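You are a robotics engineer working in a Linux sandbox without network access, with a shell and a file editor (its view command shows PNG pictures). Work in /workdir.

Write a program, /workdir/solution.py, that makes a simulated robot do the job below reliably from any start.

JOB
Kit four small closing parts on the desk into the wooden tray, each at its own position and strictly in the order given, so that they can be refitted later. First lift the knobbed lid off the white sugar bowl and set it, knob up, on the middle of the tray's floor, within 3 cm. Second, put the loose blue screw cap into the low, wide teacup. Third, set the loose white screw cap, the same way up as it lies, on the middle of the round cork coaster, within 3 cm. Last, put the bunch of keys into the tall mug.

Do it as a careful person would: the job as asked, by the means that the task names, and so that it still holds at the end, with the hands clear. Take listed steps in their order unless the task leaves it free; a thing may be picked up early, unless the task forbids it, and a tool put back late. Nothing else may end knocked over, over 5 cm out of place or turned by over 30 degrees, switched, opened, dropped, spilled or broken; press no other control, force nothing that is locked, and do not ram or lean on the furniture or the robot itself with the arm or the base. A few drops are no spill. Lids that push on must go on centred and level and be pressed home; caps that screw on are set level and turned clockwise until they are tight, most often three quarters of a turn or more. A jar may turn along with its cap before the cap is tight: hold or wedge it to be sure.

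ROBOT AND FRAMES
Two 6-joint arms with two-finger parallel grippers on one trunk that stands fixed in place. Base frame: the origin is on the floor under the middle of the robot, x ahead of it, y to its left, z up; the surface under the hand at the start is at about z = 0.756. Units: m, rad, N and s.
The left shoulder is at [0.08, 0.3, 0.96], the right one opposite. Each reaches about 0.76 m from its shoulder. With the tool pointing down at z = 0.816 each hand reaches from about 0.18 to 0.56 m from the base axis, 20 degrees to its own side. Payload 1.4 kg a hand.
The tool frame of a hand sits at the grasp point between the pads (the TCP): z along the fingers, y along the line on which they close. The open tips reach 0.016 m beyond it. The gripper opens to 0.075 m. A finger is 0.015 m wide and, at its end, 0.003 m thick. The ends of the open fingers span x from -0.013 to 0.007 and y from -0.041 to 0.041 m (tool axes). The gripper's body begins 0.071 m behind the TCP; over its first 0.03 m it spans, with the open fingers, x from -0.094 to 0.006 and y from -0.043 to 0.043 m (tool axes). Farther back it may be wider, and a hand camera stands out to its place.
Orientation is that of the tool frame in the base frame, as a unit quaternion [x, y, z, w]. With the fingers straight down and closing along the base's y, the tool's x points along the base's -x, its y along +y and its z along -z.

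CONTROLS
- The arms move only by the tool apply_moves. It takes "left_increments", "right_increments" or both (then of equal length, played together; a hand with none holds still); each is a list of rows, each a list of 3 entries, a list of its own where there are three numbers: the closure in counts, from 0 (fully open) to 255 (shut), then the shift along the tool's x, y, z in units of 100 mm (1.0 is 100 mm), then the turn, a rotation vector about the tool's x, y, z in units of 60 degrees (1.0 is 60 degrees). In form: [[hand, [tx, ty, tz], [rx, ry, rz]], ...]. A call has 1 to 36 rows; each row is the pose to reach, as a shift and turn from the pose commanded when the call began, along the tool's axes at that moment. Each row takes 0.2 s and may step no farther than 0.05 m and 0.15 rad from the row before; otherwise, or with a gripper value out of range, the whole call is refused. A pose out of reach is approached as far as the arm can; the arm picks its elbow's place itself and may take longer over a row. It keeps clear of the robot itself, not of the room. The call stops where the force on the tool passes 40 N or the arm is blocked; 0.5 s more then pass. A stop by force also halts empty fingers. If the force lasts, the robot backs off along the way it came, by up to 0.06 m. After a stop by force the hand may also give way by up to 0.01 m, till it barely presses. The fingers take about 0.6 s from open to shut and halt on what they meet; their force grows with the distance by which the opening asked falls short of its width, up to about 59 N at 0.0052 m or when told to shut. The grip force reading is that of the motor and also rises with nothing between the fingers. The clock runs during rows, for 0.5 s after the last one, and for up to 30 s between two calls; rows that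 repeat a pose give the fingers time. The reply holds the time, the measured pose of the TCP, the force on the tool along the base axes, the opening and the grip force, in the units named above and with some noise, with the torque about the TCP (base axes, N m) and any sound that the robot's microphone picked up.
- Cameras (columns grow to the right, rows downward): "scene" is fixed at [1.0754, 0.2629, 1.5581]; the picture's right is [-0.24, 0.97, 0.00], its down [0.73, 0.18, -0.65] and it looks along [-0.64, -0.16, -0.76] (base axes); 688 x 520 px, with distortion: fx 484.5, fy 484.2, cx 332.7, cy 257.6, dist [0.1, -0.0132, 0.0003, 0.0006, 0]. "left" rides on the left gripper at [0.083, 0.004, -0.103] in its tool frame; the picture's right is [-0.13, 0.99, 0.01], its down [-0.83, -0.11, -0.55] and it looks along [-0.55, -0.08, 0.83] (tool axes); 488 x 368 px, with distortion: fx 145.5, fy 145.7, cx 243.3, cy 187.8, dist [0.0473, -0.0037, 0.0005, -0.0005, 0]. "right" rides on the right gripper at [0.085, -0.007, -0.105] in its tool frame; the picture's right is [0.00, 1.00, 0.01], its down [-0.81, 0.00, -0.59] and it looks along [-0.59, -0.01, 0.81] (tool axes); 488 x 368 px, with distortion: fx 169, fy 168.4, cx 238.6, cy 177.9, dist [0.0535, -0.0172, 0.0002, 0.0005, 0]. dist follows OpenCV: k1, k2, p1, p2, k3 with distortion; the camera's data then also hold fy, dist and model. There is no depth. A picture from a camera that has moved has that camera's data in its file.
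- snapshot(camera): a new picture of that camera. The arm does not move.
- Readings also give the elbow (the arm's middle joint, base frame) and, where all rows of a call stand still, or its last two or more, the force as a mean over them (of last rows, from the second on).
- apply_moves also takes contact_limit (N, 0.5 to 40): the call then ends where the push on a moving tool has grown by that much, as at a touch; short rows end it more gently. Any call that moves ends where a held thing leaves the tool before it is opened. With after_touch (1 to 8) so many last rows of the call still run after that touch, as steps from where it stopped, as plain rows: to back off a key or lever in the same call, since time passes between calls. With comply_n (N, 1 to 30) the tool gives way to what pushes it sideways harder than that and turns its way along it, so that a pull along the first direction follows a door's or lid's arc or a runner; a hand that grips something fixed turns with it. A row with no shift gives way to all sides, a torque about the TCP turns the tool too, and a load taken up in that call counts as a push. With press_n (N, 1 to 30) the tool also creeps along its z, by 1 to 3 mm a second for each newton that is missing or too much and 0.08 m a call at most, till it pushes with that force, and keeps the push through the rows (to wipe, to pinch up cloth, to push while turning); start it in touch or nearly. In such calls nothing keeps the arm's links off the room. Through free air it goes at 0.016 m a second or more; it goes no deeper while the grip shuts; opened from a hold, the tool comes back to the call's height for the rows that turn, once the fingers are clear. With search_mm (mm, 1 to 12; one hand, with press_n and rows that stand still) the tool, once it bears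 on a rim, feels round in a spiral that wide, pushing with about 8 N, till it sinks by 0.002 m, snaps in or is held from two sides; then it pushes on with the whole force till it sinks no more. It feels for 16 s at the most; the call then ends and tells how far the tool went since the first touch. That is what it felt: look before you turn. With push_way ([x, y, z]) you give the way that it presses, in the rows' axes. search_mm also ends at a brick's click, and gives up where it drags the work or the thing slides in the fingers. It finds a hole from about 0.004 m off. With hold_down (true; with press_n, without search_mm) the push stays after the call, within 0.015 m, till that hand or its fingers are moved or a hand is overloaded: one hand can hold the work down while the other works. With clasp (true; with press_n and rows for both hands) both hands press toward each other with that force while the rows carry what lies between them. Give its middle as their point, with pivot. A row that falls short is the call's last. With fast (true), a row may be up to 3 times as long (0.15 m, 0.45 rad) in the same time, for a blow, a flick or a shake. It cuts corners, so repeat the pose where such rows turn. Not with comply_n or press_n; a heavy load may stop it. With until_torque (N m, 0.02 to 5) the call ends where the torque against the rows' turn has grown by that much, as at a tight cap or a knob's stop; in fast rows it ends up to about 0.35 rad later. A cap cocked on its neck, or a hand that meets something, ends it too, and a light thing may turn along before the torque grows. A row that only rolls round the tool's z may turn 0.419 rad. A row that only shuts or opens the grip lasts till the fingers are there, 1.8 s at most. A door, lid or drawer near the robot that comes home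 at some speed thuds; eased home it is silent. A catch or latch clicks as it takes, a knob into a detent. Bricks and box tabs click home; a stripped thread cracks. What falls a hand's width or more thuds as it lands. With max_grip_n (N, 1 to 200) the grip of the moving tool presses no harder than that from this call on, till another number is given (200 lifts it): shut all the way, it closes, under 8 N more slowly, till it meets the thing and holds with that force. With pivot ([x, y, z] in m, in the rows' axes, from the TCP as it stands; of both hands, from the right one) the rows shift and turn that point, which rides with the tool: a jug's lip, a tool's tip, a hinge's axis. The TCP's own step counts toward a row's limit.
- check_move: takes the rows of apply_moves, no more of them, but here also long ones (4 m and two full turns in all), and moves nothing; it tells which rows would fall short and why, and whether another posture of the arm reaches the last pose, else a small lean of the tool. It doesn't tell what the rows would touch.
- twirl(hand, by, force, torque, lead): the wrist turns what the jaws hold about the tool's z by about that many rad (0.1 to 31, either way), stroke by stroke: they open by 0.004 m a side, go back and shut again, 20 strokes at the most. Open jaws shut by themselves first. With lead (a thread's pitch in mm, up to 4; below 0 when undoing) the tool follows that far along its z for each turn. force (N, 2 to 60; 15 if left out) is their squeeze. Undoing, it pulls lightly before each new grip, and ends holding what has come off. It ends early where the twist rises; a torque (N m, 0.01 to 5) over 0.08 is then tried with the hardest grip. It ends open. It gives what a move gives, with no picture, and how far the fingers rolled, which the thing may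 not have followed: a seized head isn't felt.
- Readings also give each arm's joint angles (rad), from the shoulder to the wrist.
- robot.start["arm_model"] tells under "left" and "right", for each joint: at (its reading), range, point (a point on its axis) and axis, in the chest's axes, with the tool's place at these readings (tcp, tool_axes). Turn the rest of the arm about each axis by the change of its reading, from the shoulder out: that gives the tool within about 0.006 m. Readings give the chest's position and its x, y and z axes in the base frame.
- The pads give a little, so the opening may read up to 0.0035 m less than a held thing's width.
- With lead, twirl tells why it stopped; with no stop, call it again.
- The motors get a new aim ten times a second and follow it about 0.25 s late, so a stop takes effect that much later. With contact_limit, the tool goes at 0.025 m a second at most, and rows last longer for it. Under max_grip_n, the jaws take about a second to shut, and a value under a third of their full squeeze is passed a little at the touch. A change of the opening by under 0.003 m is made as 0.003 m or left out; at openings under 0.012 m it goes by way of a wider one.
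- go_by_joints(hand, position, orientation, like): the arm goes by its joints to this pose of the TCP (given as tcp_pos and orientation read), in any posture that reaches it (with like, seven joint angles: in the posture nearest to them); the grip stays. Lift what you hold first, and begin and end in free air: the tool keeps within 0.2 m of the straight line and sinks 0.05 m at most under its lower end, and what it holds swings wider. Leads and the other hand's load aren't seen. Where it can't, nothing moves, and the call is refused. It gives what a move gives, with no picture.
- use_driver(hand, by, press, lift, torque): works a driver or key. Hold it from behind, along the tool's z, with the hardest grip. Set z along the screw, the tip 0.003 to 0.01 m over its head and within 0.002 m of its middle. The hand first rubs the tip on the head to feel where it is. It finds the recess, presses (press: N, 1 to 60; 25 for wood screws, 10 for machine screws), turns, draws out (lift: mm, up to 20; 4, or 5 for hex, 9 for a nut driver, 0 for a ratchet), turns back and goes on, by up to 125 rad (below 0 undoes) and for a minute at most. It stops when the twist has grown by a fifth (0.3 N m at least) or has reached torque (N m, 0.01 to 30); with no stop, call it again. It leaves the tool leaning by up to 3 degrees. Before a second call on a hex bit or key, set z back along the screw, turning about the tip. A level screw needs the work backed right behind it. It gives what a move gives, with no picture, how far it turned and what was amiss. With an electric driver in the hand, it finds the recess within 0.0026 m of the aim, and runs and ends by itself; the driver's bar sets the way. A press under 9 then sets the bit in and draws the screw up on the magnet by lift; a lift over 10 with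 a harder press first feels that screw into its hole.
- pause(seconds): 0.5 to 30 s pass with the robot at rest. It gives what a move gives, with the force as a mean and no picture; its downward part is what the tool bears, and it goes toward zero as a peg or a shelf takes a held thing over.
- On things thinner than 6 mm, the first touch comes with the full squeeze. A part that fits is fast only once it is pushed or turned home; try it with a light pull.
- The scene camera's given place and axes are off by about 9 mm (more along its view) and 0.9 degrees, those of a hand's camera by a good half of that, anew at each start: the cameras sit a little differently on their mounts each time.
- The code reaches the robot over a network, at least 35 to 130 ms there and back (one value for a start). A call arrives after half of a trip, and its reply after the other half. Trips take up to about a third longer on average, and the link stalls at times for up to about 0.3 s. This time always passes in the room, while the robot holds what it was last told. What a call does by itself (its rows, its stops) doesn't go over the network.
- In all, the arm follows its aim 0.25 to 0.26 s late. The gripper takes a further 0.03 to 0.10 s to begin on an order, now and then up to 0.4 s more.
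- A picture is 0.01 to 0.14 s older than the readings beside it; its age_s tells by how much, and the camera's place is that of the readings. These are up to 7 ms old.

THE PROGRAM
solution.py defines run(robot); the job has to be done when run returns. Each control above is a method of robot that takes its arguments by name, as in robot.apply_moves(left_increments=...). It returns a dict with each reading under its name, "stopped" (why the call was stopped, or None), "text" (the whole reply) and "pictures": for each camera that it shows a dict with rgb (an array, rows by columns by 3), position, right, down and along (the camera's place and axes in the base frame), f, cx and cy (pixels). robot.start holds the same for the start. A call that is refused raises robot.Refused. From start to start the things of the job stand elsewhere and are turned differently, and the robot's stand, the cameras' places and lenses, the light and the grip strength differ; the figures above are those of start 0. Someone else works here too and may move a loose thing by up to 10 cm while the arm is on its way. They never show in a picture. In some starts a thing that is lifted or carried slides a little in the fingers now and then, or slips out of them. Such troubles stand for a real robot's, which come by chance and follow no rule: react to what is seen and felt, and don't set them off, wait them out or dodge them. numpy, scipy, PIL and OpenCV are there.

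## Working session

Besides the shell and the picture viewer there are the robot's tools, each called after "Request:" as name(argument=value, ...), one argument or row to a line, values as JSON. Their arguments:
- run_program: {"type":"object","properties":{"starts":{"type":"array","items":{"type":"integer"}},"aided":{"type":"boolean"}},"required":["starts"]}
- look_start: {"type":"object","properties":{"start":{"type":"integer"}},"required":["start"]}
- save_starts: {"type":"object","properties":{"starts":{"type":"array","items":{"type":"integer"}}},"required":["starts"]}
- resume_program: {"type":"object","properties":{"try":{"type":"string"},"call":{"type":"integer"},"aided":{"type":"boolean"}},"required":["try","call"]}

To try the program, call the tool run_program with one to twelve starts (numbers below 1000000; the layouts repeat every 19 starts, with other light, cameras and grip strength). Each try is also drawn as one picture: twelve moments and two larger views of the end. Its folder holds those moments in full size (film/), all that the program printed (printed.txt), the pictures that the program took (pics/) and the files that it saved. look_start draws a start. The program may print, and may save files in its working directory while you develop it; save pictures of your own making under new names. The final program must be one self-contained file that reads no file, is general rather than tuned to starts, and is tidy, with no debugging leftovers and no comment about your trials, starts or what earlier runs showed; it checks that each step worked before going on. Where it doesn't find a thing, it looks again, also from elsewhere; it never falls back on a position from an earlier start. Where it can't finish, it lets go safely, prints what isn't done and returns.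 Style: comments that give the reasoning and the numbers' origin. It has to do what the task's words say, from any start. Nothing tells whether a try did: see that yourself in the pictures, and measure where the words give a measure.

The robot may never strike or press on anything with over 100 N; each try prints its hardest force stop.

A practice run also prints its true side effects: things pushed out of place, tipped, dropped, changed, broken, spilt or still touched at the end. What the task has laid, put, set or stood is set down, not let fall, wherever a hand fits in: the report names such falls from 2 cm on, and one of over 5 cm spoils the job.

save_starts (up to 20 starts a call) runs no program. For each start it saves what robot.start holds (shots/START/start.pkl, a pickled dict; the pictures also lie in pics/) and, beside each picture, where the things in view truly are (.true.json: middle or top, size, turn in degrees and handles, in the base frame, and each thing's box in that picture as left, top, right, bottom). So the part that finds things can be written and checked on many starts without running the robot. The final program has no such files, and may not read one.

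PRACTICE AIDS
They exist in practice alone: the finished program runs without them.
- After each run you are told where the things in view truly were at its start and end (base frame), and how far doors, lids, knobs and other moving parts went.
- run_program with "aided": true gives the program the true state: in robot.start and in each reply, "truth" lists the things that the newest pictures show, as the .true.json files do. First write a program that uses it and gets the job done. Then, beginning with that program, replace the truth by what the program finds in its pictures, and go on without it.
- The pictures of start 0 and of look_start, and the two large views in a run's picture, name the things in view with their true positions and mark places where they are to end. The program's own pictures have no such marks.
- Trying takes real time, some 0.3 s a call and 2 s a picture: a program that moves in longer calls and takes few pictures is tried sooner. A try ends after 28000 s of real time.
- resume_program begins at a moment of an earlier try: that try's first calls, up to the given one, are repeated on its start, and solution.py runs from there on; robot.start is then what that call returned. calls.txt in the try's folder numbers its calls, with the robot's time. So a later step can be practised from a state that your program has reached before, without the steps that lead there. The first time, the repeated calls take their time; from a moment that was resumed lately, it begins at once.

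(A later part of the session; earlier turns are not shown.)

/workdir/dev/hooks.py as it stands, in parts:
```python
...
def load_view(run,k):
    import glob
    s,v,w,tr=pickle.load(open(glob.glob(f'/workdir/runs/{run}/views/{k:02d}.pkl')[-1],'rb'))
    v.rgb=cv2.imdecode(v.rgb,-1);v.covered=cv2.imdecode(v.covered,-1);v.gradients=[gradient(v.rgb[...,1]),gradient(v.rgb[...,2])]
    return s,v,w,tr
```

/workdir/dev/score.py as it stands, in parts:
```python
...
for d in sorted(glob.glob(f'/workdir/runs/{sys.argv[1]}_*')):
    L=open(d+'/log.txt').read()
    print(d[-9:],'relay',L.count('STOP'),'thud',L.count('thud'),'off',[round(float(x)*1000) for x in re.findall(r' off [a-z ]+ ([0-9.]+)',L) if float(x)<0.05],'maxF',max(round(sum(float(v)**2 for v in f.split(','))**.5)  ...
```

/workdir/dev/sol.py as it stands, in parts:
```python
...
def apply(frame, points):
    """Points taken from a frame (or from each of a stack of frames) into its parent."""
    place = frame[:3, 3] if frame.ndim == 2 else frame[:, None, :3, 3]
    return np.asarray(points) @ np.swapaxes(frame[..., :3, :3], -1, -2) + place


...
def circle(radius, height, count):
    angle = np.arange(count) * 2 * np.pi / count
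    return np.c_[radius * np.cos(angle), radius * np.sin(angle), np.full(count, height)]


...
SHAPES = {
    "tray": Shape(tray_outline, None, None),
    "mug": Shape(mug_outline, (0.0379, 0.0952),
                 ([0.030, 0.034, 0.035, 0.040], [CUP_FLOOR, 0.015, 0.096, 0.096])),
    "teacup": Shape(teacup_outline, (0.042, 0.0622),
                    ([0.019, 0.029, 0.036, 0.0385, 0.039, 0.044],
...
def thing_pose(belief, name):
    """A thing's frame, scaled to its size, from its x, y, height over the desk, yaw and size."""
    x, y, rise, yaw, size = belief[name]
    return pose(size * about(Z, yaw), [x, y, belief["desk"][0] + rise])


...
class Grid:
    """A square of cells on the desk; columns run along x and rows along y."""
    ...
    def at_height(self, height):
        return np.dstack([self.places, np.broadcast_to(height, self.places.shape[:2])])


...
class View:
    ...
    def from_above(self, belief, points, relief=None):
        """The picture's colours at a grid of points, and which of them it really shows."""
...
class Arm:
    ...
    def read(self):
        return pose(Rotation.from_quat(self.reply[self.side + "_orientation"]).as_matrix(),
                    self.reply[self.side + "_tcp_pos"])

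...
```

Request:
run_program(
  starts=[100,101,102,103,104,105,106,107,108,109],
)

```text
start 100: the program ran to its end; ended at 216 s after 164 calls; force stops 0; side effects: none; picture: runs/017_start100/film.png
truly, at the start (base frame, m): sugar bowl lid middle [0.479, 0.273, 0.833], turned 176.0 degrees; wooden tray middle [0.594, 0.061, 0.788], turned -129.0 degrees; bottle cap middle [0.325, 0.095, 0.764], turned 146.0 degrees; teacup middle [0.48, -0.027, 0.797], turned 141.0 degrees; bottle cap middle [0.554, 0.382, 0.764], turned 145.0 degrees; coaster middle [0.628, 0.214, 0.769], turned 141.0 degrees; bunch of keys middle [0.367, 0.165, 0.76], turned 13.0 degrees; mug middle [0.716, 0.129, 0.813], turned 141.0 degrees; sugar bowl middle [0.479, 0.273, 0.789], turned 130.0 degrees; crumpled tissue middle [0.427, -0.369, 0.768]; used glass middle [0.533, -0.276, 0.807], turned 148.0 degrees; crumpled tissue middle [0.437, -0.169, 0.77]; leftover water bottle middle [0.575, -0.394, 0.863], turned -124.0 degrees; crumpled tissue middle [0.252, -0.411, 0.768]; bottle cap middle [0.575, -0.394, 0.966], turned -124.0 degrees; empty water bottle middle [0.642, -0.507, 0.863], turned 101.0 degrees
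truly, at the end (base frame, m): sugar bowl lid middle [0.596, 0.061, 0.784], turned 152.0 degrees; wooden tray middle [0.594, 0.061, 0.788], turned -129.0 degrees; bottle cap middle [0.49, -0.035, 0.78], turned 124.0 degrees; teacup middle [0.48, -0.027, 0.797], turned 141.0 degrees; bottle cap middle [0.629, 0.211, 0.779], turned 147.0 degrees; coaster middle [0.628, 0.214, 0.769], turned 141.0 degrees; bunch of keys middle [0.734, 0.117, 0.805], turned -31.0 degrees; mug middle [0.716, 0.129, 0.813], turned 141.0 degrees; crumpled tissue middle [0.252, -0.411, 0.768]; crumpled tissue middle [0.427, -0.369, 0.768]; sugar bowl middle [0.478, 0.274, 0.789], turned 131.0 degrees; bottle cap middle [0.575, -0.394, 0.966], turned -124.0 degrees; crumpled tissue middle [0.437, -0.169, 0.77]; used glass middle [0.533, -0.276, 0.807], turned 148.0 degrees; leftover water bottle middle [0.575, -0.394, 0.863], turned -124.0 degrees; crumpled tissue middle [0.294, -0.595, 0.768]
truly, parts that move: desk left drawer slides from 0 (shut) to 350 (open) mm: 0 at the start, 0 to 0 on the way, 0 at the end; kettle lid turns from 0 (shut) to 82 (open) degrees: -0 at the start, -0 to -0 on the way, -0 at the end
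All four parts are kitted.

start 101: the program ran to its end; ended at 326 s after 230 calls; force stops 0; side effects: none; picture: runs/017_start101/film.png
truly, at the start (base frame, m): sugar bowl lid middle [0.368, -0.048, 0.84], turned 104.0 degrees; wooden tray middle [0.607, 0.042, 0.795], turned -49.0 degrees; bottle cap middle [0.539, -0.205, 0.771], turned -144.0 degrees; teacup middle [0.676, -0.085, 0.804], turned -139.0 degrees; bottle cap middle [0.31, 0.065, 0.771], turned -134.0 degrees; coaster middle [0.462, 0.101, 0.776], turned -139.0 degrees; bunch of keys middle [0.48, -0.158, 0.767], turned 171.0 degrees; mug middle [0.561, 0.174, 0.821], turned -139.0 degrees; teaspoon middle [0.424, 0.326, 0.771], turned -134.0 degrees; blue cleaning cloth middle [0.327, 0.414, 0.775], its own corners [[0.339, 0.511, 0.767], [0.33, 0.507, 0.773], [0.311, 0.513, 0.774], [0.341, 0.508, 0.782]], 29% lying open; sugar bowl middle [0.368, -0.048, 0.797], turned -139.0 degrees; kettle middle [0.532, 0.552, 0.878], turned 131.0 degrees; kettle lid middle [0.55, 0.531, 0.979], turned to -0.0 degrees (shut 0.0, open 82.0); desk left drawer middle [0.205, 0.352, 0.662], slid to 0.0 (shut 0.0, open 0.35); kettle base middle [0.553, 0.529, 0.776], turned 131.0 degrees; sponge middle [0.17, 0.505, 0.78]
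truly, at the end (base frame, m): sugar bowl lid middle [0.606, 0.043, 0.791], turned 149.0 degrees; wooden tray middle [0.607, 0.042, 0.795], turned -49.0 degrees; bottle cap middle [0.686, -0.074, 0.787], turned -132.0 degrees; teacup middle [0.676, -0.084, 0.804], turned -136.0 degrees; bottle cap middle [0.46, 0.101, 0.786], turned -134.0 degrees; coaster middle [0.462, 0.101, 0.776], turned -139.0 degrees; bunch of keys middle [0.569, 0.185, 0.803], turned 40.0 degrees; mug middle [0.561, 0.174, 0.821], turned -139.0 degrees; blue cleaning cloth middle [0.327, 0.414, 0.775], its own corners [[0.339, 0.511, 0.767], [0.33, 0.507, 0.773], [0.311, 0.513, 0.774], [0.341, 0.508, 0.782]], 29% lying open; teaspoon middle [0.424, 0.326, 0.771], turned -134.0 degrees; sponge middle [0.17, 0.505, 0.78]; sugar bowl middle [0.365, -0.047, 0.797], turned -141.0 degrees; kettle lid middle [0.55, 0.531, 0.979], turned to -0.0 degrees (shut 0.0, open 82.0); desk left drawer middle [0.205, 0.352, 0.662], slid to 0.0 (shut 0.0, open 0.35); spray bottle trigger middle [0.157, 0.657, 0.989], turned to -0.0 degrees (shut 0.0, open 20.0); kettle middle [0.532, 0.552, 0.878], turned 131.0 degrees
truly, parts that move: kettle lid turns from 0 (shut) to 82 (open) degrees: -0 at the start, -0 to -0 on the way, -0 at the end; desk left drawer slides from 0 (shut) to 350 (open) mm: 0 at the start, 0 to 0 on the way, 0 at the end; spray bottle trigger turns from 0 (shut) to 20 (open) degrees: -0 at the start, -0 to -0 on the way, -0 at the end
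Setback: the right arm was stopped: stopped in row 7 (right hand): the held thing left the tool; the commanded pose is now the measured one.
Setback: the fingers missed the keys.
All four parts are kitted.

start 102: the program ran to its end; ended at 234 s after 168 calls; force stops 0; side effects: none; picture: runs/017_start102/film.png
truly, at the start (base frame, m): sugar bowl lid middle [0.529, 0.182, 0.835], turned 134.0 degrees; wooden tray middle [0.627, -0.045, 0.79], turned -136.0 degrees; bottle cap middle [0.369, 0.001, 0.766], turned 129.0 degrees; teacup middle [0.503, -0.118, 0.799], turned 134.0 degrees; bottle cap middle [0.625, 0.258, 0.766], turned 133.0 degrees; coaster middle [0.68, 0.103, 0.771], turned 134.0 degrees; bunch of keys middle [0.448, 0.118, 0.763], turned -171.0 degrees; mug middle [0.757, 0.007, 0.816], turned 134.0 degrees; crumpled tissue middle [0.442, -0.253, 0.772]; used glass middle [0.513, -0.361, 0.809], turned 149.0 degrees; crumpled tissue middle [0.407, -0.45, 0.771]; sugar bowl middle [0.529, 0.182, 0.792], turned 134.0 degrees; leftover water bottle middle [0.559, -0.493, 0.866], turned -131.0 degrees; crumpled tissue middle [0.228, -0.469, 0.771]; bottle cap middle [0.559, -0.493, 0.969], turned -131.0 degrees; empty water bottle middle [0.464, -0.624, 0.866], turned -162.0 degrees
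truly, at the end (base frame, m): sugar bowl lid middle [0.621, -0.041, 0.786], turned 114.0 degrees; wooden tray middle [0.627, -0.045, 0.79], turned -136.0 degrees; bottle cap middle [0.509, -0.128, 0.782], turned 108.0 degrees; teacup middle [0.503, -0.118, 0.799], turned 134.0 degrees; bottle cap middle [0.68, 0.113, 0.781], turned 116.0 degrees; coaster middle [0.68, 0.103, 0.771], turned 134.0 degrees; bunch of keys middle [0.766, -0.005, 0.81], turned -107.0 degrees; mug middle [0.757, 0.007, 0.816], turned 134.0 degrees; crumpled tissue middle [0.442, -0.253, 0.772]; crumpled tissue middle [0.228, -0.469, 0.771]; crumpled tissue middle [0.407, -0.45, 0.771]; used glass middle [0.513, -0.361, 0.809], turned 149.0 degrees; bottle cap middle [0.559, -0.493, 0.969], turned -131.0 degrees; sugar bowl middle [0.527, 0.181, 0.792], turned 133.0 degrees; leftover water bottle middle [0.559, -0.493, 0.866], turned -131.0 degrees; empty water bottle middle [0.464, -0.624, 0.866], turned -162.0 degrees
truly, parts that move: desk left drawer slides from 0 (shut) to 350 (open) mm: 0 at the start, 0 to 0 on the way, 0 at the end; kettle lid turns from 0 (shut) to 82 (open) degrees: -0 at the start, -0 to -0 on the way, -0 at the end
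All four parts are kitted.

start 103: the program ran to its end; ended at 248 s after 181 calls; force stops 0; side effects: none; picture: runs/017_start103/film.png
truly, at the start (base frame, m): sugar bowl lid middle [0.526, 0.143, 0.829], turned 36.0 degrees; wooden tray middle [0.594, -0.097, 0.784], turned -142.0 degrees; bottle cap middle [0.335, -0.012, 0.76], turned 123.0 degrees; teacup middle [0.464, -0.158, 0.793], turned 128.0 degrees; bottle cap middle [0.623, 0.219, 0.76], turned 132.0 degrees; coaster middle [0.661, 0.045, 0.765], turned 128.0 degrees; bunch of keys middle [0.447, 0.082, 0.757], turned -176.0 degrees; mug middle [0.729, -0.057, 0.81], turned 128.0 degrees; crumpled tissue middle [0.39, -0.287, 0.766]; used glass middle [0.442, -0.401, 0.803], turned 87.0 degrees; crumpled tissue middle [0.337, -0.479, 0.764]; sugar bowl middle [0.526, 0.143, 0.786], turned 114.0 degrees; leftover water bottle middle [0.467, -0.532, 0.86], turned -131.0 degrees; bottle cap middle [0.467, -0.532, 0.963], turned -131.0 degrees; empty water bottle middle [0.387, -0.613, 0.86], turned -146.0 degrees; crumpled tissue middle [0.157, -0.482, 0.765]
truly, at the end (base frame, m): sugar bowl lid middle [0.597, -0.098, 0.78], turned -31.0 degrees; wooden tray middle [0.594, -0.097, 0.784], turned -142.0 degrees; bottle cap middle [0.471, -0.167, 0.776], turned 93.0 degrees; teacup middle [0.464, -0.158, 0.793], turned 128.0 degrees; bottle cap middle [0.662, 0.041, 0.775], turned 147.0 degrees; coaster middle [0.661, 0.045, 0.765], turned 128.0 degrees; bunch of keys middle [0.745, -0.064, 0.794], turned -51.0 degrees; mug middle [0.729, -0.057, 0.81], turned 128.0 degrees; crumpled tissue middle [0.39, -0.287, 0.766]; used glass middle [0.442, -0.401,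 0.803], turned 87.0 degrees; bottle cap middle [0.467, -0.532, 0.963], turned -131.0 degrees; crumpled tissue middle [0.337, -0.479, 0.764]; crumpled tissue middle [0.157, -0.482, 0.765]; leftover water bottle middle [0.467, -0.532, 0.86], turned -131.0 degrees; sugar bowl middle [0.524, 0.142, 0.786], turned 115.0 degrees; empty water bottle middle [0.387, -0.613, 0.86], turned -146.0 degrees
truly, parts that move: desk left drawer slides from 0 (shut) to 350 (open) mm: 0 at the start, 0 to 0 on the way, 0 at the end
All four parts are kitted.

start 104: the program ran to its end; ended at 208 s after 168 calls; force stops 0; side effects: none; picture: runs/017_start104/film.png
truly, at the start (base frame, m): sugar bowl lid middle [0.507, 0.164, 0.833], turned 178.0 degrees; wooden tray middle [0.57, -0.068, 0.788], turned -142.0 degrees; bottle cap middle [0.328, 0.014, 0.764], turned 127.0 degrees; teacup middle [0.44, -0.13, 0.797], turned 128.0 degrees; bottle cap middle [0.6, 0.253, 0.764], turned 126.0 degrees; coaster middle [0.636, 0.073, 0.769], turned 128.0 degrees; bunch of keys middle [0.423, 0.111, 0.761], turned 90.0 degrees; mug middle [0.704, -0.029, 0.814], turned 128.0 degrees; crumpled tissue middle [0.367, -0.259, 0.77]; used glass middle [0.425, -0.393, 0.807], turned 134.0 degrees; sugar bowl middle [0.507, 0.164, 0.79], turned 125.0 degrees; leftover water bottle middle [0.463, -0.493, 0.864], turned -137.0 degrees; crumpled tissue middle [0.314, -0.452, 0.768]; bottle cap middle [0.463, -0.493, 0.967], turned -137.0 degrees; empty drink can middle [0.557, -0.555, 0.819], turned -134.0 degrees; empty water bottle middle [0.396, -0.697, 0.864], turned -64.0 degrees
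truly, at the end (base frame, m): sugar bowl lid middle [0.569, -0.069, 0.784], turned 160.0 degrees; wooden tray middle [0.57, -0.068, 0.788], turned -142.0 degrees; bottle cap middle [0.448, -0.139, 0.78], turned 84.0 degrees; teacup middle [0.441, -0.131, 0.797], turned 127.0 degrees; bottle cap middle [0.631, 0.075, 0.779], turned 133.0 degrees; coaster middle [0.636, 0.073, 0.769], turned 128.0 degrees; bunch of keys middle [0.718, -0.043, 0.806], turned -32.0 degrees; mug middle [0.704, -0.029, 0.814], turned 128.0 degrees; crumpled tissue middle [0.367, -0.259, 0.77]; bottle cap middle [0.463, -0.493, 0.967], turned -137.0 degrees; used glass middle [0.425, -0.393, 0.807], turned 134.0 degrees; crumpled tissue middle [0.314, -0.452, 0.768]; leftover water bottle middle [0.463, -0.493, 0.864], turned -137.0 degrees; crumpled tissue middle [0.134, -0.455, 0.768]; sugar bowl middle [0.505, 0.164, 0.79], turned 125.0 degrees; empty drink can middle [0.557, -0.555, 0.819], turned -134.0 degrees
All four parts are kitted.

start 105: the program ran to its end; ended at 226 s after 178 calls; force stops 0; side effects: none; picture: runs/017_start105/film.png
truly, at the start (base frame, m): sugar bowl lid middle [0.388, 0.005, 0.828], turned 71.0 degrees; wooden tray middle [0.607, 0.109, 0.783], turned -43.0 degrees; bottle cap middle [0.572, -0.147, 0.759], turned -133.0 degrees; teacup middle [0.688, -0.009, 0.792], turned -133.0 degrees; bottle cap middle [0.285, 0.092, 0.759], turned -134.0 degrees; coaster middle [0.456, 0.152, 0.764], turned -133.0 degrees; bunch of keys middle [0.455, -0.083, 0.755], turned -7.0 degrees; mug middle [0.546, 0.235, 0.809], turned -133.0 degrees; teaspoon middle [0.35, 0.327, 0.759], turned -156.0 degrees; blue cleaning cloth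 middle [0.288, 0.449, 0.763], its own corners [[0.29, 0.546, 0.755], [0.281, 0.542, 0.761], [0.262, 0.546, 0.762], [0.292, 0.544, 0.77]], 29% lying open; sugar bowl middle [0.388, 0.005, 0.785], turned -152.0 degrees; kettle lid middle [0.498, 0.589, 0.967], turned to -0.0 degrees (shut 0.0, open 82.0); kettle middle [0.478, 0.608, 0.866], turned 137.0 degrees; kettle base middle [0.501, 0.587, 0.764], turned 137.0 degrees; sponge middle [0.197, 0.538, 0.768]; kettle base cord middle [0.627, 0.663, 0.778]
truly, at the end (base frame, m): sugar bowl lid middle [0.608, 0.109, 0.779], turned 116.0 degrees; wooden tray middle [0.607, 0.109, 0.783], turned -43.0 degrees; bottle cap middle [0.698, 0.002, 0.775], turned -108.0 degrees; teacup middle [0.688, -0.009, 0.792], turned -131.0 degrees; bottle cap middle [0.452, 0.153, 0.774], turned -128.0 degrees; coaster middle [0.456, 0.152, 0.764], turned -133.0 degrees; bunch of keys middle [0.554, 0.245, 0.793], turned 67.0 degrees; mug middle [0.546, 0.235, 0.809], turned -133.0 degrees; teaspoon middle [0.35, 0.327, 0.759], turned -156.0 degrees; blue cleaning cloth middle [0.288, 0.449, 0.763], its own corners [[0.29, 0.546, 0.755], [0.281, 0.542, 0.761], [0.262, 0.546, 0.762], [0.292, 0.544, 0.77]], 29% lying open; sponge middle [0.197, 0.538, 0.768]; kettle lid middle [0.498, 0.589, 0.967], turned to -0.0 degrees (shut 0.0, open 82.0); desk left drawer middle [0.173, 0.374, 0.65], slid to 0.0 (shut 0.0, open 0.35); sugar bowl middle [0.387, 0.005, 0.785], turned -154.0 degrees; kettle middle [0.478, 0.608, 0.866], turned 137.0 degrees; spray bottle trigger middle [0.104, 0.691, 0.977], turned to -0.0 degrees (shut 0.0, open 20.0)
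truly, parts that move: kettle lid turns from 0 (shut) to 82 (open) degrees: -0 at the start, -0 to -0 on the way, -0 at the end; spray bottle trigger turns from 0 (shut) to 20 (open) degrees: -0 at the start, -0 to -0 on the way, -0 at the end; desk left drawer slides from 0 (shut) to 350 (open) mm: 0 at the start, 0 to 0 on the way, 0 at the end
Setback: the fingers missed the keys.
All four parts are kitted.

start 106: the program ran to its end; ended at 294 s after 214 calls; force stops 0; side effects: none; picture: runs/017_start106/film.png
truly, at the start (base frame, m): sugar bowl lid middle [0.362, -0.054, 0.841], turned 4.0 degrees; wooden tray middle [0.599, 0.034, 0.796], turned -48.0 degrees; bottle cap middle [0.524, -0.22, 0.772], turned -141.0 degrees; teacup middle [0.669, -0.092, 0.805], turned -138.0 degrees; bottle cap middle [0.291, 0.044, 0.772], turned -133.0 degrees; coaster middle [0.454, 0.092, 0.777], turned -138.0 degrees; bunch of keys middle [0.454, -0.163, 0.768], turned -136.0 degrees; mug middle [0.552, 0.166, 0.821], turned -138.0 degrees; teaspoon middle [0.404, 0.331, 0.772], turned -131.0 degrees; blue cleaning cloth middle [0.316, 0.404, 0.776], its own corners [[0.328, 0.501, 0.768], [0.319, 0.497, 0.774], [0.3, 0.503, 0.775], [0.33, 0.498, 0.783]], 29% lying open; sugar bowl middle [0.362, -0.054, 0.797], turned -156.0 degrees; kettle middle [0.521, 0.544, 0.879], turned 132.0 degrees; kettle lid middle [0.539, 0.523, 0.98], turned to -0.0 degrees (shut 0.0, open 82.0); kettle base middle [0.542, 0.52, 0.776], turned 132.0 degrees; sponge middle [0.224, 0.52, 0.781]; desk left drawer middle [0.195, 0.341, 0.663], slid to 0.0 (shut 0.0, open 0.35)
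truly, at the end (base frame, m): sugar bowl lid middle [0.6, 0.037, 0.792], turned 47.0 degrees; wooden tray middle [0.599, 0.034, 0.796], turned -48.0 degrees; bottle cap middle [0.68, -0.084, 0.788], turned -129.0 degrees; teacup middle [0.669, -0.092, 0.805], turned -138.0 degrees; bottle cap middle [0.45, 0.095, 0.787], turned -136.0 degrees; coaster middle [0.454, 0.092, 0.777], turned -138.0 degrees; bunch of keys middle [0.566, 0.179, 0.811], turned 23.0 degrees; mug middle [0.552, 0.166, 0.821], turned -138.0 degrees; blue cleaning cloth middle [0.316, 0.404, 0.776], its own corners [[0.328, 0.501, 0.768], [0.319, 0.497, 0.774], [0.3, 0.503, 0.775], [0.33, 0.498, 0.783]], 29% lying open; teaspoon middle [0.404, 0.331, 0.772], turned -131.0 degrees; sponge middle [0.224, 0.52, 0.781]; sugar bowl middle [0.362, -0.053, 0.797], turned -156.0 degrees; kettle lid middle [0.539, 0.523, 0.98], turned to -0.0 degrees (shut 0.0, open 82.0); desk left drawer middle [0.195, 0.341, 0.663], slid to 0.0 (shut 0.0, open 0.35); kettle middle [0.521, 0.544, 0.879], turned 132.0 degrees; spray bottle trigger middle [0.091, 0.65, 0.99], turned to -0.0 degrees (shut 0.0, open 20.0)
truly, parts that move: kettle lid turns from 0 (shut) to 82 (open) degrees: -0 at the start, -0 to -0 on the way, -0 at the end; desk left drawer slides from 0 (shut) to 350 (open) mm: 0 at the start, 0 to 0 on the way, 0 at the end; spray bottle trigger turns from 0 (shut) to 20 (open) degrees: -0 at the start, -0 to -0 on the way, -0 at the end
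Setback: the right arm was stopped: stopped in row 6 (right hand): the held thing left the tool; the commanded pose is now the measured one.
All four parts are kitted.

start 107: the program ran to its end; ended at 305 s after 208 calls; force stops 0; side effects: none; picture: runs/017_start107/film.png
truly, at the start (base frame, m): sugar bowl lid middle [0.517, 0.297, 0.845], turned -49.0 degrees; wooden tray middle [0.627, 0.062, 0.8], turned -130.0 degrees; bottle cap middle [0.37, 0.09, 0.776], turned 143.0 degrees; teacup middle [0.513, -0.025, 0.809], turned 140.0 degrees; bottle cap middle [0.609, 0.373, 0.776], turned 136.0 degrees; coaster middle [0.662, 0.215, 0.781], turned 140.0 degrees; bunch of keys middle [0.398, 0.165, 0.772], turned 3.0 degrees; mug middle [0.75, 0.129, 0.825], turned 140.0 degrees; crumpled tissue middle [0.458, -0.366, 0.78]; used glass middle [0.542, -0.275, 0.819], turned -168.0 degrees; crumpled tissue middle [0.468, -0.167, 0.782]; crumpled tissue middle [0.282, -0.407, 0.78]; leftover water bottle middle [0.606, -0.373, 0.875], turned -116.0 degrees; bottle cap middle [0.606, -0.373, 0.978], turned -116.0 degrees; crumpled tissue middle [0.323, -0.592, 0.78]; empty drink can middle [0.72, -0.402, 0.825], turned -165.0 degrees
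truly, at the end (base frame, m): sugar bowl lid middle [0.629, 0.062, 0.796], turned -71.0 degrees; wooden tray middle [0.627, 0.062, 0.8], turned -130.0 degrees; teacup middle [0.513, -0.025, 0.809], turned 141.0 degrees; bottle cap middle [0.664, 0.213, 0.791], turned 173.0 degrees; coaster middle [0.662, 0.215, 0.781], turned 140.0 degrees; bunch of keys middle [0.759, 0.122, 0.81], turned -19.0 degrees; mug middle [0.75, 0.129, 0.825], turned 140.0 degrees; crumpled tissue middle [0.282, -0.407, 0.78]; crumpled tissue middle [0.458, -0.366, 0.78]; sugar bowl middle [0.516, 0.298, 0.801], turned 160.0 degrees; crumpled tissue middle [0.468, -0.167, 0.782]; bottle cap middle [0.606, -0.373, 0.978], turned -116.0 degrees; used glass middle [0.542, -0.275, 0.819], turned -168.0 degrees; leftover water bottle middle [0.606, -0.373, 0.875], turned -116.0 degrees; crumpled tissue middle [0.323, -0.592, 0.78]
truly, parts that move: desk left drawer slides from 0 (shut) to 350 (open) mm: 0 at the start, 0 to 0 on the way, 0 at the end; desk right drawer slides from 0 (shut) to 350 (open) mm: 0 at the start, 0 to 0 on the way, 0 at the end; kettle lid turns from 0 (shut) to 82 (open) degrees: -0 at the start, -0 to -0 on the way, -0 at the end
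All four parts are kitted.

start 108: the program ran to its end; ended at 259 s after 198 calls; force stops 0; side effects: none; picture: runs/017_start108/film.png
truly, at the start (base frame, m): sugar bowl lid middle [0.522, 0.194, 0.845], turned 159.0 degrees; wooden tray middle [0.609, -0.037, 0.8], turned -137.0 degrees; bottle cap middle [0.357, 0.013, 0.776], turned 138.0 degrees; teacup middle [0.484, -0.109, 0.809], turned 133.0 degrees; bottle cap middle [0.627, 0.275, 0.776], turned 138.0 degrees; coaster middle [0.663, 0.11, 0.781], turned 133.0 degrees; bunch of keys middle [0.443, 0.133, 0.773], turned 156.0 degrees; mug middle [0.739, 0.014, 0.826], turned 133.0 degrees; crumpled tissue middle [0.421, -0.243, 0.782]; used glass middle [0.48, -0.355, 0.819], turned -175.0 degrees; crumpled tissue middle [0.385, -0.439, 0.78]; sugar bowl middle [0.522, 0.194, 0.802], turned 132.0 degrees; leftover water bottle middle [0.523, -0.476, 0.876], turned -125.0 degrees; bottle cap middle [0.523, -0.476, 0.979], turned -125.0 degrees; crumpled tissue middle [0.205, -0.457, 0.781]; empty water bottle middle [0.479, -0.596, 0.876], turned 150.0 degrees
truly, at the end (base frame, m): sugar bowl lid middle [0.611, -0.038, 0.796], turned 138.0 degrees; wooden tray middle [0.609, -0.037, 0.8], turned -137.0 degrees; bottle cap middle [0.493, -0.118, 0.792], turned 105.0 degrees; teacup middle [0.484, -0.109, 0.809], turned 133.0 degrees; bottle cap middle [0.669, 0.111, 0.791], turned 100.0 degrees; coaster middle [0.663, 0.11, 0.781], turned 133.0 degrees; bunch of keys middle [0.751, 0.006, 0.809], turned -50.0 degrees; mug middle [0.739, 0.014, 0.826], turned 133.0 degrees; crumpled tissue middle [0.421, -0.243, 0.782]; crumpled tissue middle [0.205, -0.457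, 0.781]; crumpled tissue middle [0.385, -0.439, 0.78]; used glass middle [0.48, -0.355, 0.819], turned -175.0 degrees; bottle cap middle [0.523, -0.476, 0.979], turned -125.0 degrees; leftover water bottle middle [0.523, -0.476, 0.876], turned -125.0 degrees; sugar bowl middle [0.521, 0.196, 0.802], turned 134.0 degrees; empty water bottle middle [0.479, -0.596, 0.876], turned 150.0 degrees
truly, parts that move: desk left drawer slides from 0 (shut) to 350 (open) mm: 0 at the start, 0 to 0 on the way, 0 at the end
All four parts are kitted.

start 109: the program ran to its end; ended at 295 s after 194 calls; force stops 0; side effects: none; picture: runs/017_start109/film.png
truly, at the start (base frame, m): sugar bowl lid middle [0.556, 0.151, 0.843], turned 123.0 degrees; wooden tray middle [0.616, -0.084, 0.798], turned -139.0 degrees; bottle cap middle [0.354, -0.006, 0.774], turned 135.0 degrees; teacup middle [0.489, -0.151, 0.807], turned 131.0 degrees; bottle cap middle [0.633, 0.222, 0.774], turned 125.0 degrees; coaster middle [0.676, 0.06, 0.779], turned 131.0 degrees; bunch of keys middle [0.434, 0.065, 0.77], turned 0.0 degrees; mug middle [0.748, -0.039, 0.823], turned 131.0 degrees; crumpled tissue middle [0.42, -0.283, 0.78]; used glass middle [0.473, -0.405, 0.817], turned 117.0 degrees; crumpled tissue middle [0.376, -0.477, 0.778]; sugar bowl middle [0.556, 0.151, 0.799], turned 125.0 degrees; leftover water bottle middle [0.513, -0.513, 0.873], turned -134.0 degrees; bottle cap middle [0.513, -0.513, 0.976], turned -134.0 degrees; crumpled tissue middle [0.196, -0.488, 0.778]; empty water bottle middle [0.458, -0.633, 0.873], turned 30.0 degrees
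truly, at the end (base frame, m): sugar bowl lid middle [0.613, -0.091, 0.794], turned 154.0 degrees; wooden tray middle [0.616, -0.084, 0.798], turned -139.0 degrees; bottle cap middle [0.495, -0.162, 0.79], turned 105.0 degrees; teacup middle [0.489, -0.151, 0.807], turned 131.0 degrees; bottle cap middle [0.662, 0.056, 0.789], turned 160.0 degrees; coaster middle [0.677, 0.06, 0.779], turned 131.0 degrees; bunch of keys middle [0.755, -0.048, 0.807], turned 22.0 degrees; mug middle [0.748, -0.039, 0.823], turned 131.0 degrees; crumpled tissue middle [0.42, -0.283, 0.78]; used glass middle [0.473, -0.405, 0.817], turned 117.0 degrees; crumpled tissue middle [0.196, -0.488, 0.778]; crumpled tissue middle [0.376, -0.477, 0.778]; bottle cap middle [0.513, -0.513, 0.976], turned -134.0 degrees; leftover water bottle middle [0.513, -0.513, 0.873], turned -134.0 degrees; sugar bowl middle [0.555, 0.151, 0.799], turned 124.0 degrees; empty water bottle middle [0.458, -0.633, 0.873], turned 30.0 degrees
truly, parts that move: kettle lid turns from 0 (shut) to 82 (open) degrees: -0 at the start, -0 to -0 on the way, -0 at the end
All four parts are kitted.
```

```bash
cd /workdir/runs && ls 017_start107 017_start107/film; ls 017_start107/pics | grep png | tr '\n' ' '; echo; grep -n -i 'left the tool' 017_start10[16]/calls.txt | cut -c1-250; head -5 017_start101/calls.txt | cut -c1-200
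```

```text
017_start107:
calls.txt
film
film.png
pics
printed.txt
solution.py

017_start107/film:
00_0s.png
01_21s.png
02_38s.png
03_65s.png
04_89s.png
05_112s.png
06_130s.png
07_165s.png
08_198s.png
09_252s.png
10_271s.png
11_305s.png
000_left.png 000_right.png 000_scene.png 004_scene.png 008_left.png 011_left.png 013_left.png 016_scene.png 017_left.png 033_scene.png 034_left.png 054_scene.png 055_scene.png 059_right.png 062_right.png 064_right.png 067_scene.png 068_right.png 085_scene.png 086_right.png 106_scene.png 108_right.png 109_scene.png 114_left.png 117_left.png 121_left.png 124_left.png 129_right.png 131_scene.png 133_scene.png 134_left.png 150_scene.png 151_left.png 169_scene.png 170_scene.png 172_scene.png 173_left.png 189_scene.png 190_left.png 205_scene.png 207_left.png 209_scene.png 210_scene.png 212_right.png 213_scene.png 217_left.png 220_left.png 224_left.png 227_left.png 231_right.png 234_scene.png 
1 2.2 s apply_moves
2 4.4 s apply_moves
3 4.6 s snapshot
4 12.9 s apply_moves
5 15.7 s apply_moves
```

View /workdir/runs/017_start107/film.png

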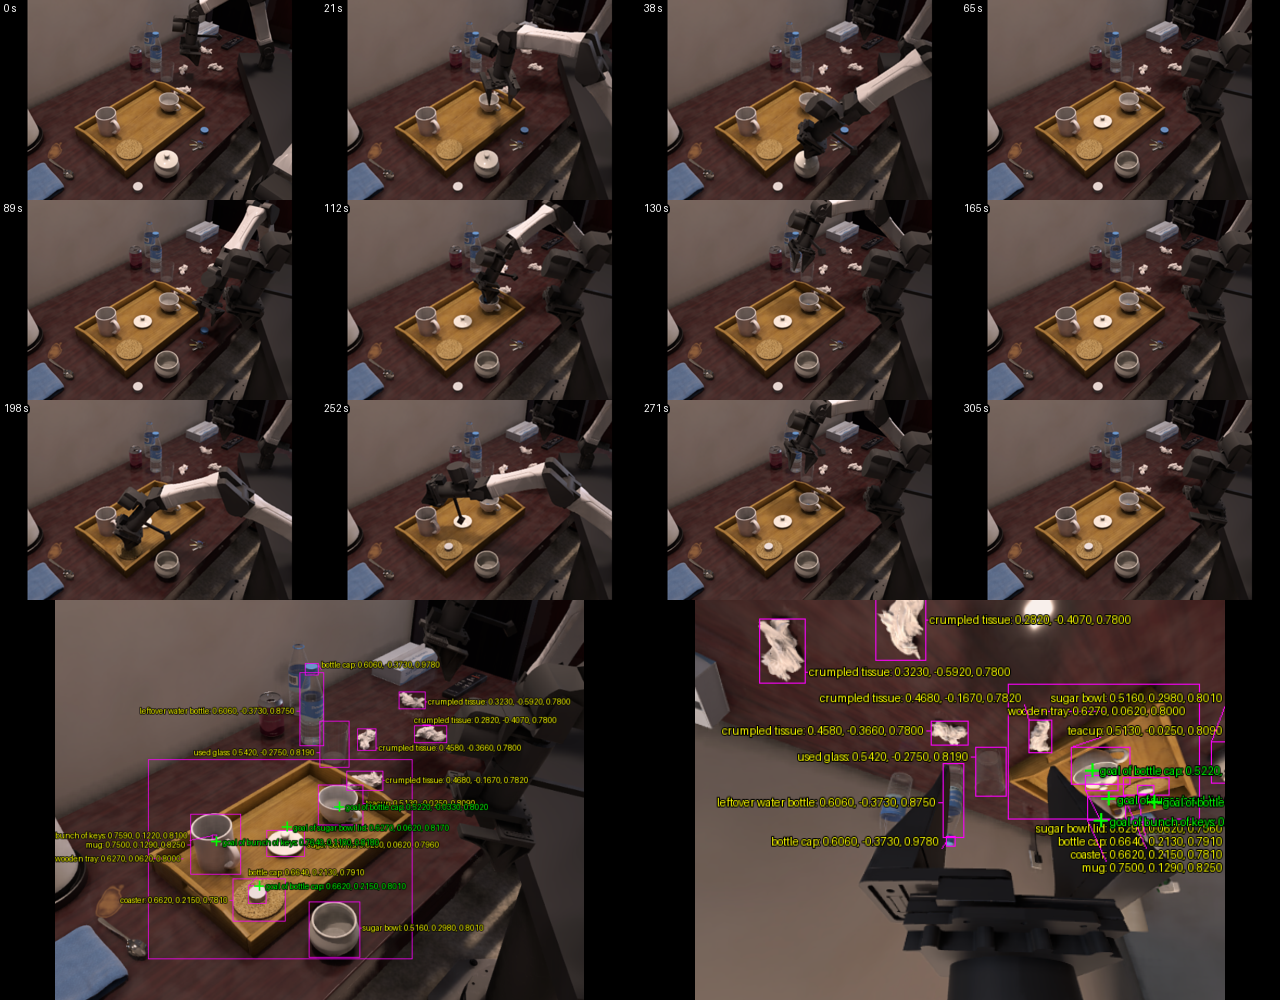

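```bash
cd /workdir/runs/017_start107/pics && python3 -c "
import cv2,numpy as np
a=[cv2.imread(f) for f in ('108_right.png','212_right.png','207_left.png','231_right.png')]
cv2.imwrite('/workdir/v/a.png',cv2.resize(np.vstack([np.hstack(a[:2]),np.hstack(a[2:])]),None,fx=1.3,fy=1.3))"
```

```text
(no output)
```

View /workdir/v/a.png

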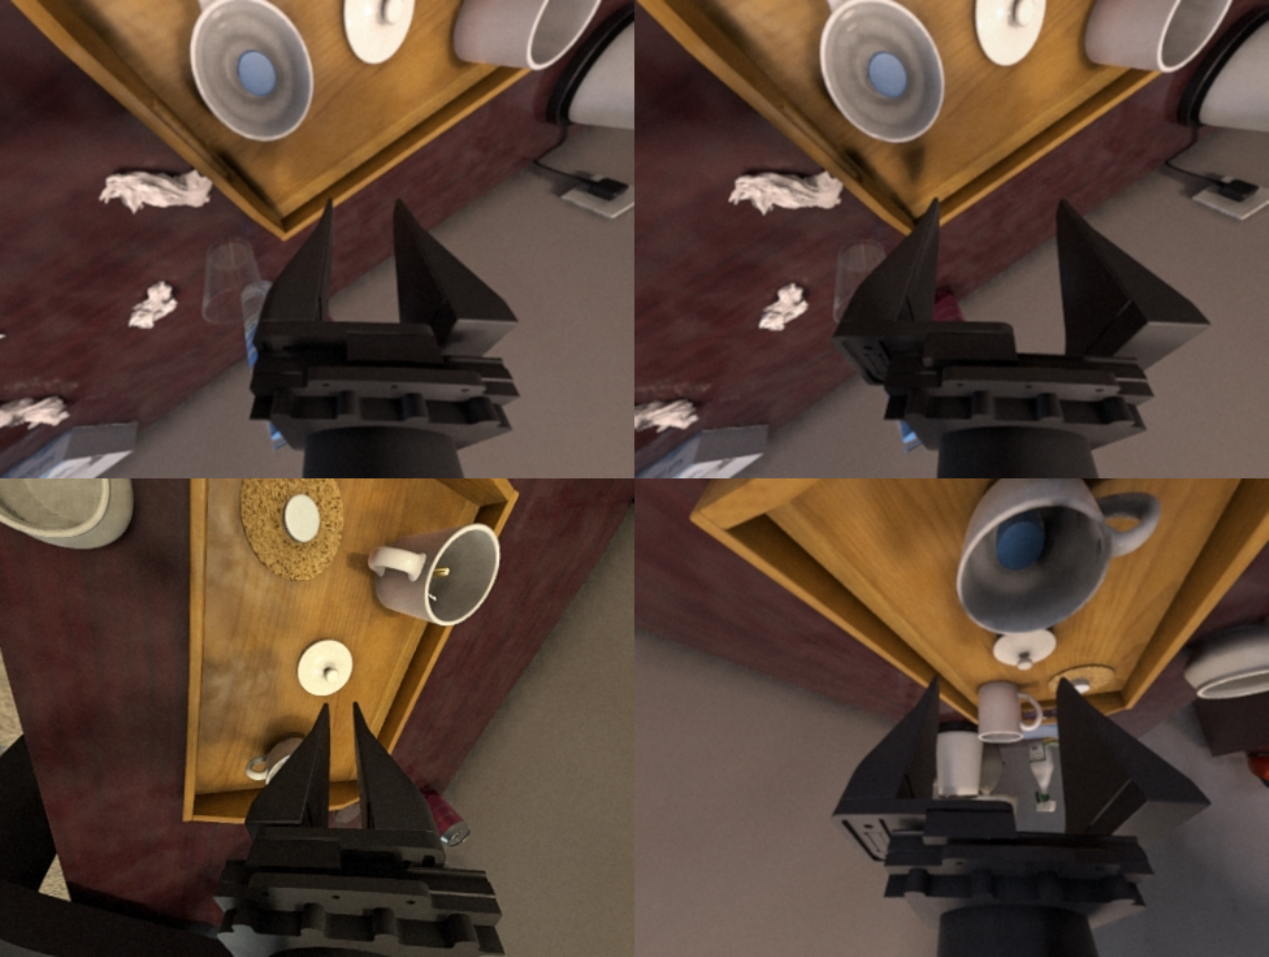

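```bash
cd /workdir/runs/017_start107/pics && python3 -c "
import cv2,numpy as np
def c(f,x,y):
    a=cv2.imread(f)[y-2:y+3,x-2:x+3,::-1].reshape(-1,3).mean(0);return a.round(),round((a[2]-a[0])/(a[2]+a[0]+20),3),round(a[1]/a[0],3)
print(c('108_right.png',198,56),c('108_right.png',180,30),c('108_right.png',280,25))
print(c('231_right.png',297,50))
"; cd /workdir/dev; cat > e8.py <<'E'
# colour of the blue cap / white things in all logged views, by believed place
import glob,sys
from hooks import *
rows={}
for d in sorted(glob.glob('/workdir/runs/01[236]_*')):
    run=d.split('/')[-1];out={}
    for k in range(2,16):
        try: s,v,w,tr=load_view(run,k)
        except Exception: continue
        b=s.belief
        for n in('blue cap','white cap'):
            if n in b.found and (v.side is None or k>4):
                P=apply(thing_pose(b,n),circle(.005,.014,8))[None]
                rgb,sh=v.from_above(b,P)
                if sh.all():
                    a=np.median(rgb[0],0).astype(float);bl=(a[2]-a[0])/(a[2]+a[0]+20)
                    if a[1]>45 and (n=='white cap' or bl>0): out.setdefault((n[0],(v.side or 's')[0]),[]).append((bl,a[1]/a[0]))
    print(run,{k[0]+k[1]:np.min(x,0).round(2).tolist() if k[0]=='b' else np.median(x,0).round(2).tolist() for k,x in sorted(out.items())})
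E
python3 e8.py | tr -d "' "
```

```text
(array([127., 139., 163.]), np.float64(0.113), np.float64(1.087)) (array([139., 124., 114.]), np.float64(-0.092), np.float64(0.888)) (array([252., 244., 226.]), np.float64(-0.053), np.float64(0.967))
(array([33., 48., 67.]), np.float64(0.286), np.float64(1.469))
012_start0{br:[0.19,1.16],bs:[0.39,1.74],wl:[-0.11,0.95],wr:[-0.07,0.98],ws:[-0.05,1.02]}
012_start15{br:[0.48,2.12],bs:[0.38,1.65],wl:[-0.09,0.93],wr:[-0.04,0.94],ws:[-0.09,0.87]}
012_start3{bl:[0.24,1.31],br:[0.36,1.69],bs:[0.37,1.77],wr:[-0.04,0.93],ws:[-0.05,1.0]}
012_start7{br:[0.38,1.84],bs:[0.43,2.1],wr:[-0.07,0.9],ws:[-0.04,0.97]}
013_start39{bl:[0.04,1.09],br:[0.27,1.54],bs:[0.31,1.61],wr:[-0.09,0.94],ws:[-0.07,0.96]}
013_start40{br:[0.41,1.73],bs:[0.39,1.77],wr:[0.03,1.02],ws:[-0.01,1.01]}
013_start42{br:[0.34,1.84],bs:[0.43,2.01],wl:[-0.02,1.02],wr:[-0.14,0.86],ws:[-0.0,1.08]}
013_start43{br:[0.41,2.01],bs:[0.45,2.13],wl:[-0.04,1.01],wr:[-0.01,1.02],ws:[-0.07,0.91]}
013_start44{bl:[0.25,1.35],bs:[0.31,1.48],ws:[-0.05,0.89]}
013_start46{br:[0.39,1.86],bs:[0.42,1.82],wr:[-0.11,0.93],ws:[-0.01,1.0]}
013_start47{br:[0.39,1.71],bs:[0.41,1.73],wl:[-0.11,0.91],wr:[-0.16,0.74],ws:[-0.08,0.95]}
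013_start48{bl:[0.23,1.35],br:[0.31,1.64],bs:[0.29,1.52],ws:[-0.03,0.97]}
013_start49{bl:[0.14,1.25],br:[0.35,1.76],bs:[0.35,1.75],wr:[-0.04,0.99],ws:[-0.05,0.96]}
013_start50{br:[0.36,1.79],bs:[0.34,1.7],wl:[-0.04,0.97],wr:[-0.07,0.94],ws:[-0.04,0.96]}
013_start51{br:[0.26,1.35],bs:[0.35,1.49],wl:[-0.07,0.93],wr:[-0.08,0.92],ws:[-0.0,0.96]}
013_start52{br:[0.44,2.01],bs:[0.37,1.7],wr:[-0.04,0.98],ws:[-0.08,0.89]}
016_start44{bl:[0.25,1.35],br:[0.28,1.45],bs:[0.31,1.49],wr:[-0.01,0.99],ws:[-0.04,0.9]}
016_start54{br:[0.15,1.31],bs:[0.31,1.75],wl:[-0.03,0.97],wr:[-0.07,0.95],ws:[-0.02,0.98]}
016_start55{br:[0.43,2.04],bs:[0.37,1.8],wl:[-0.07,0.92],wr:[-0.06,0.92],ws:[-0.06,0.94]}
016_start56{br:[0.34,1.61],bs:[0.39,1.87],wl:[-0.06,1.05],wr:[-0.1,0.88],ws:[-0.07,0.97]}
016_start59{br:[0.33,1.47],bs:[0.37,1.52],wr:[-0.08,0.93],ws:[-0.05,0.92]}
016_start60{br:[0.38,1.64],bs:[0.3,1.5],wr:[-0.05,0.93],ws:[-0.12,0.87]}
016_start63{bl:[0.24,1.55],br:[0.21,1.48],bs:[0.35,1.83],wr:[-0.01,1.0],ws:[0.02,1.03]}
016_start78{br:[0.35,1.67],bs:[0.3,1.47],wr:[-0.04,1.02],ws:[-0.08,0.95]}
```

```bash
cd /workdir/dev; cat > e9.py <<'E'
import glob,sys
from hooks import *
for d in sorted(glob.glob('/workdir/runs/01[236]_*')):
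    run=d.split('/')[-1];out=[];L=open(d+'/log.txt').read()
    import re
    i=L.rindex('DOWN blue cap');k0=int(re.findall(r'VIEW (\d+)',L[:i])[-1])
    A=[];B=[]
    for k in range(2,40):
        try: s,v,w,tr=load_view(run,k);s2=load_view(run,k+1)[0]
        except Exception: continue
        b=s2.belief;cup='teacup'
        radius,height=SHAPES[cup].rim;middle=apply(thing_pose(b,cup),height*Z);grid=Grid(middle,radius,.001)
        rgb,shown=v.from_above(b,grid.at_height(middle[2]));m=norm(grid.places-middle[:2],axis=-1)<radius-.006
        if (shown&m).sum()<.8*m.sum(): continue
        shown&=m;r=rgb.astype(float);bl=(r[...,2]-r[...,0])/(r[...,2]+r[...,0]+20)
        c=int((shown&(bl>max(.05,np.median(bl[shown])+.13))).sum())
        (A if k<=k0 else B).append(c if v.side is None else -c)
    print(run[-7:],'empty max',max(map(abs,A)),'full scene',sorted(x for x in B if x>0)[::3])
E
python3 e9.py; ls ../runs/017_start105/pics | grep png | tail -14 | tr '\n' ' '; ls ../runs/017_start101/pics | grep png | tail -22 | tr '\n' ' '
```

```text
_start0 empty max 0 full scene [304, 306, 308]
start15 empty max 31 full scene [682, 684, 686, 689]
_start3 empty max 0 full scene [688, 689, 691]
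_start7 empty max 0 full scene [323, 323, 324, 325, 328]
start39 empty max 0 full scene [517, 518, 521, 521]
start40 empty max 0 full scene [16, 19, 24]
start42 empty max 0 full scene [118, 120, 120]
start43 empty max 0 full scene [679, 717, 719]
119_left.png 135_scene.png 136_scene.png 139_scene.png 140_right.png 160_scene.png 162_scene.png 163_right.png 182_scene.png 183_right.png 201_scene.png 202_scene.png 203_scene.png 204_scene.png 112_left.png 125_scene.png 126_left.png 144_scene.png 145_scene.png 148_scene.png 149_right.png 181_scene.png 183_scene.png 184_right.png 203_scene.png 205_scene.png 206_right.png 220_scene.png 222_scene.png 223_right.png 240_scene.png 241_right.png 257_scene.png 258_scene.png 259_scene.png 260_scene.png Traceback (most recent call last):
  File "/workdir/dev/e9.py", line 6, in <module>
    i=L.rindex('DOWN blue cap');k0=int(re.findall(r'VIEW (\d+)',L[:i])[-1])
ValueError: substring not found
```

```bash
cd /workdir/dev; sed -i "s/^    import re/    import re\n    if 'DOWN blue cap' not in L: continue/; s/max(.05,/max(.07,/" e9.py; python3 e9.py | cut -c1-50; cd ../runs; python3 -c "
import cv2,numpy as np
fs=['017_start105/pics/140_right.png','017_start105/pics/163_right.png','017_start101/pics/149_right.png','017_start101/pics/184_right.png','017_start101/pics/206_right.png','017_start101/pics/223_right.png']
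a=[cv2.resize(cv2.imread(f)[40:220,140:350],None,fx=2,fy=2,interpolation=cv2.INTER_CUBIC) for f in fs]
cv2.imwrite('/workdir/v/a.png',np.vstack([np.hstack(a[:3]),np.hstack(a[3:])]))"
```

```text
_start0 empty max 0 full scene [303, 304, 305]
start15 empty max 0 full scene [667, 668, 669, 671
_start3 empty max 0 full scene [688, 688, 688]
_start7 empty max 0 full scene [321, 323, 324, 325
start39 empty max 0 full scene [496, 501, 502, 504
start40 empty max 0 full scene [16, 19, 24]
start42 empty max 0 full scene [118, 120, 120]
start43 empty max 0 full scene [672, 711, 715]
start46 empty max 0 full scene [607, 609, 611]
start47 empty max 0 full scene [652, 654, 657]
start48 empty max 0 full scene [741, 745, 748, 750
start49 empty max 0 full scene [870, 871, 872, 875
start50 empty max 0 full scene [503, 507, 508]
start51 empty max 0 full scene [189, 191, 191, 192
start52 empty max 0 full scene [19, 20, 22]
start44 empty max 0 full scene [470, 471, 471, 471
start54 empty max 0 full scene []
start55 empty max 0 full scene [276, 281, 284, 285
start56 empty max 0 full scene [686, 695, 697, 698
start59 empty max 0 full scene [586, 587, 588, 589
start60 empty max 0 full scene [291, 294, 296, 296
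start63 empty max 0 full scene [589, 594, 595, 597
start78 empty max 0 full scene [175, 176, 178, 179
```

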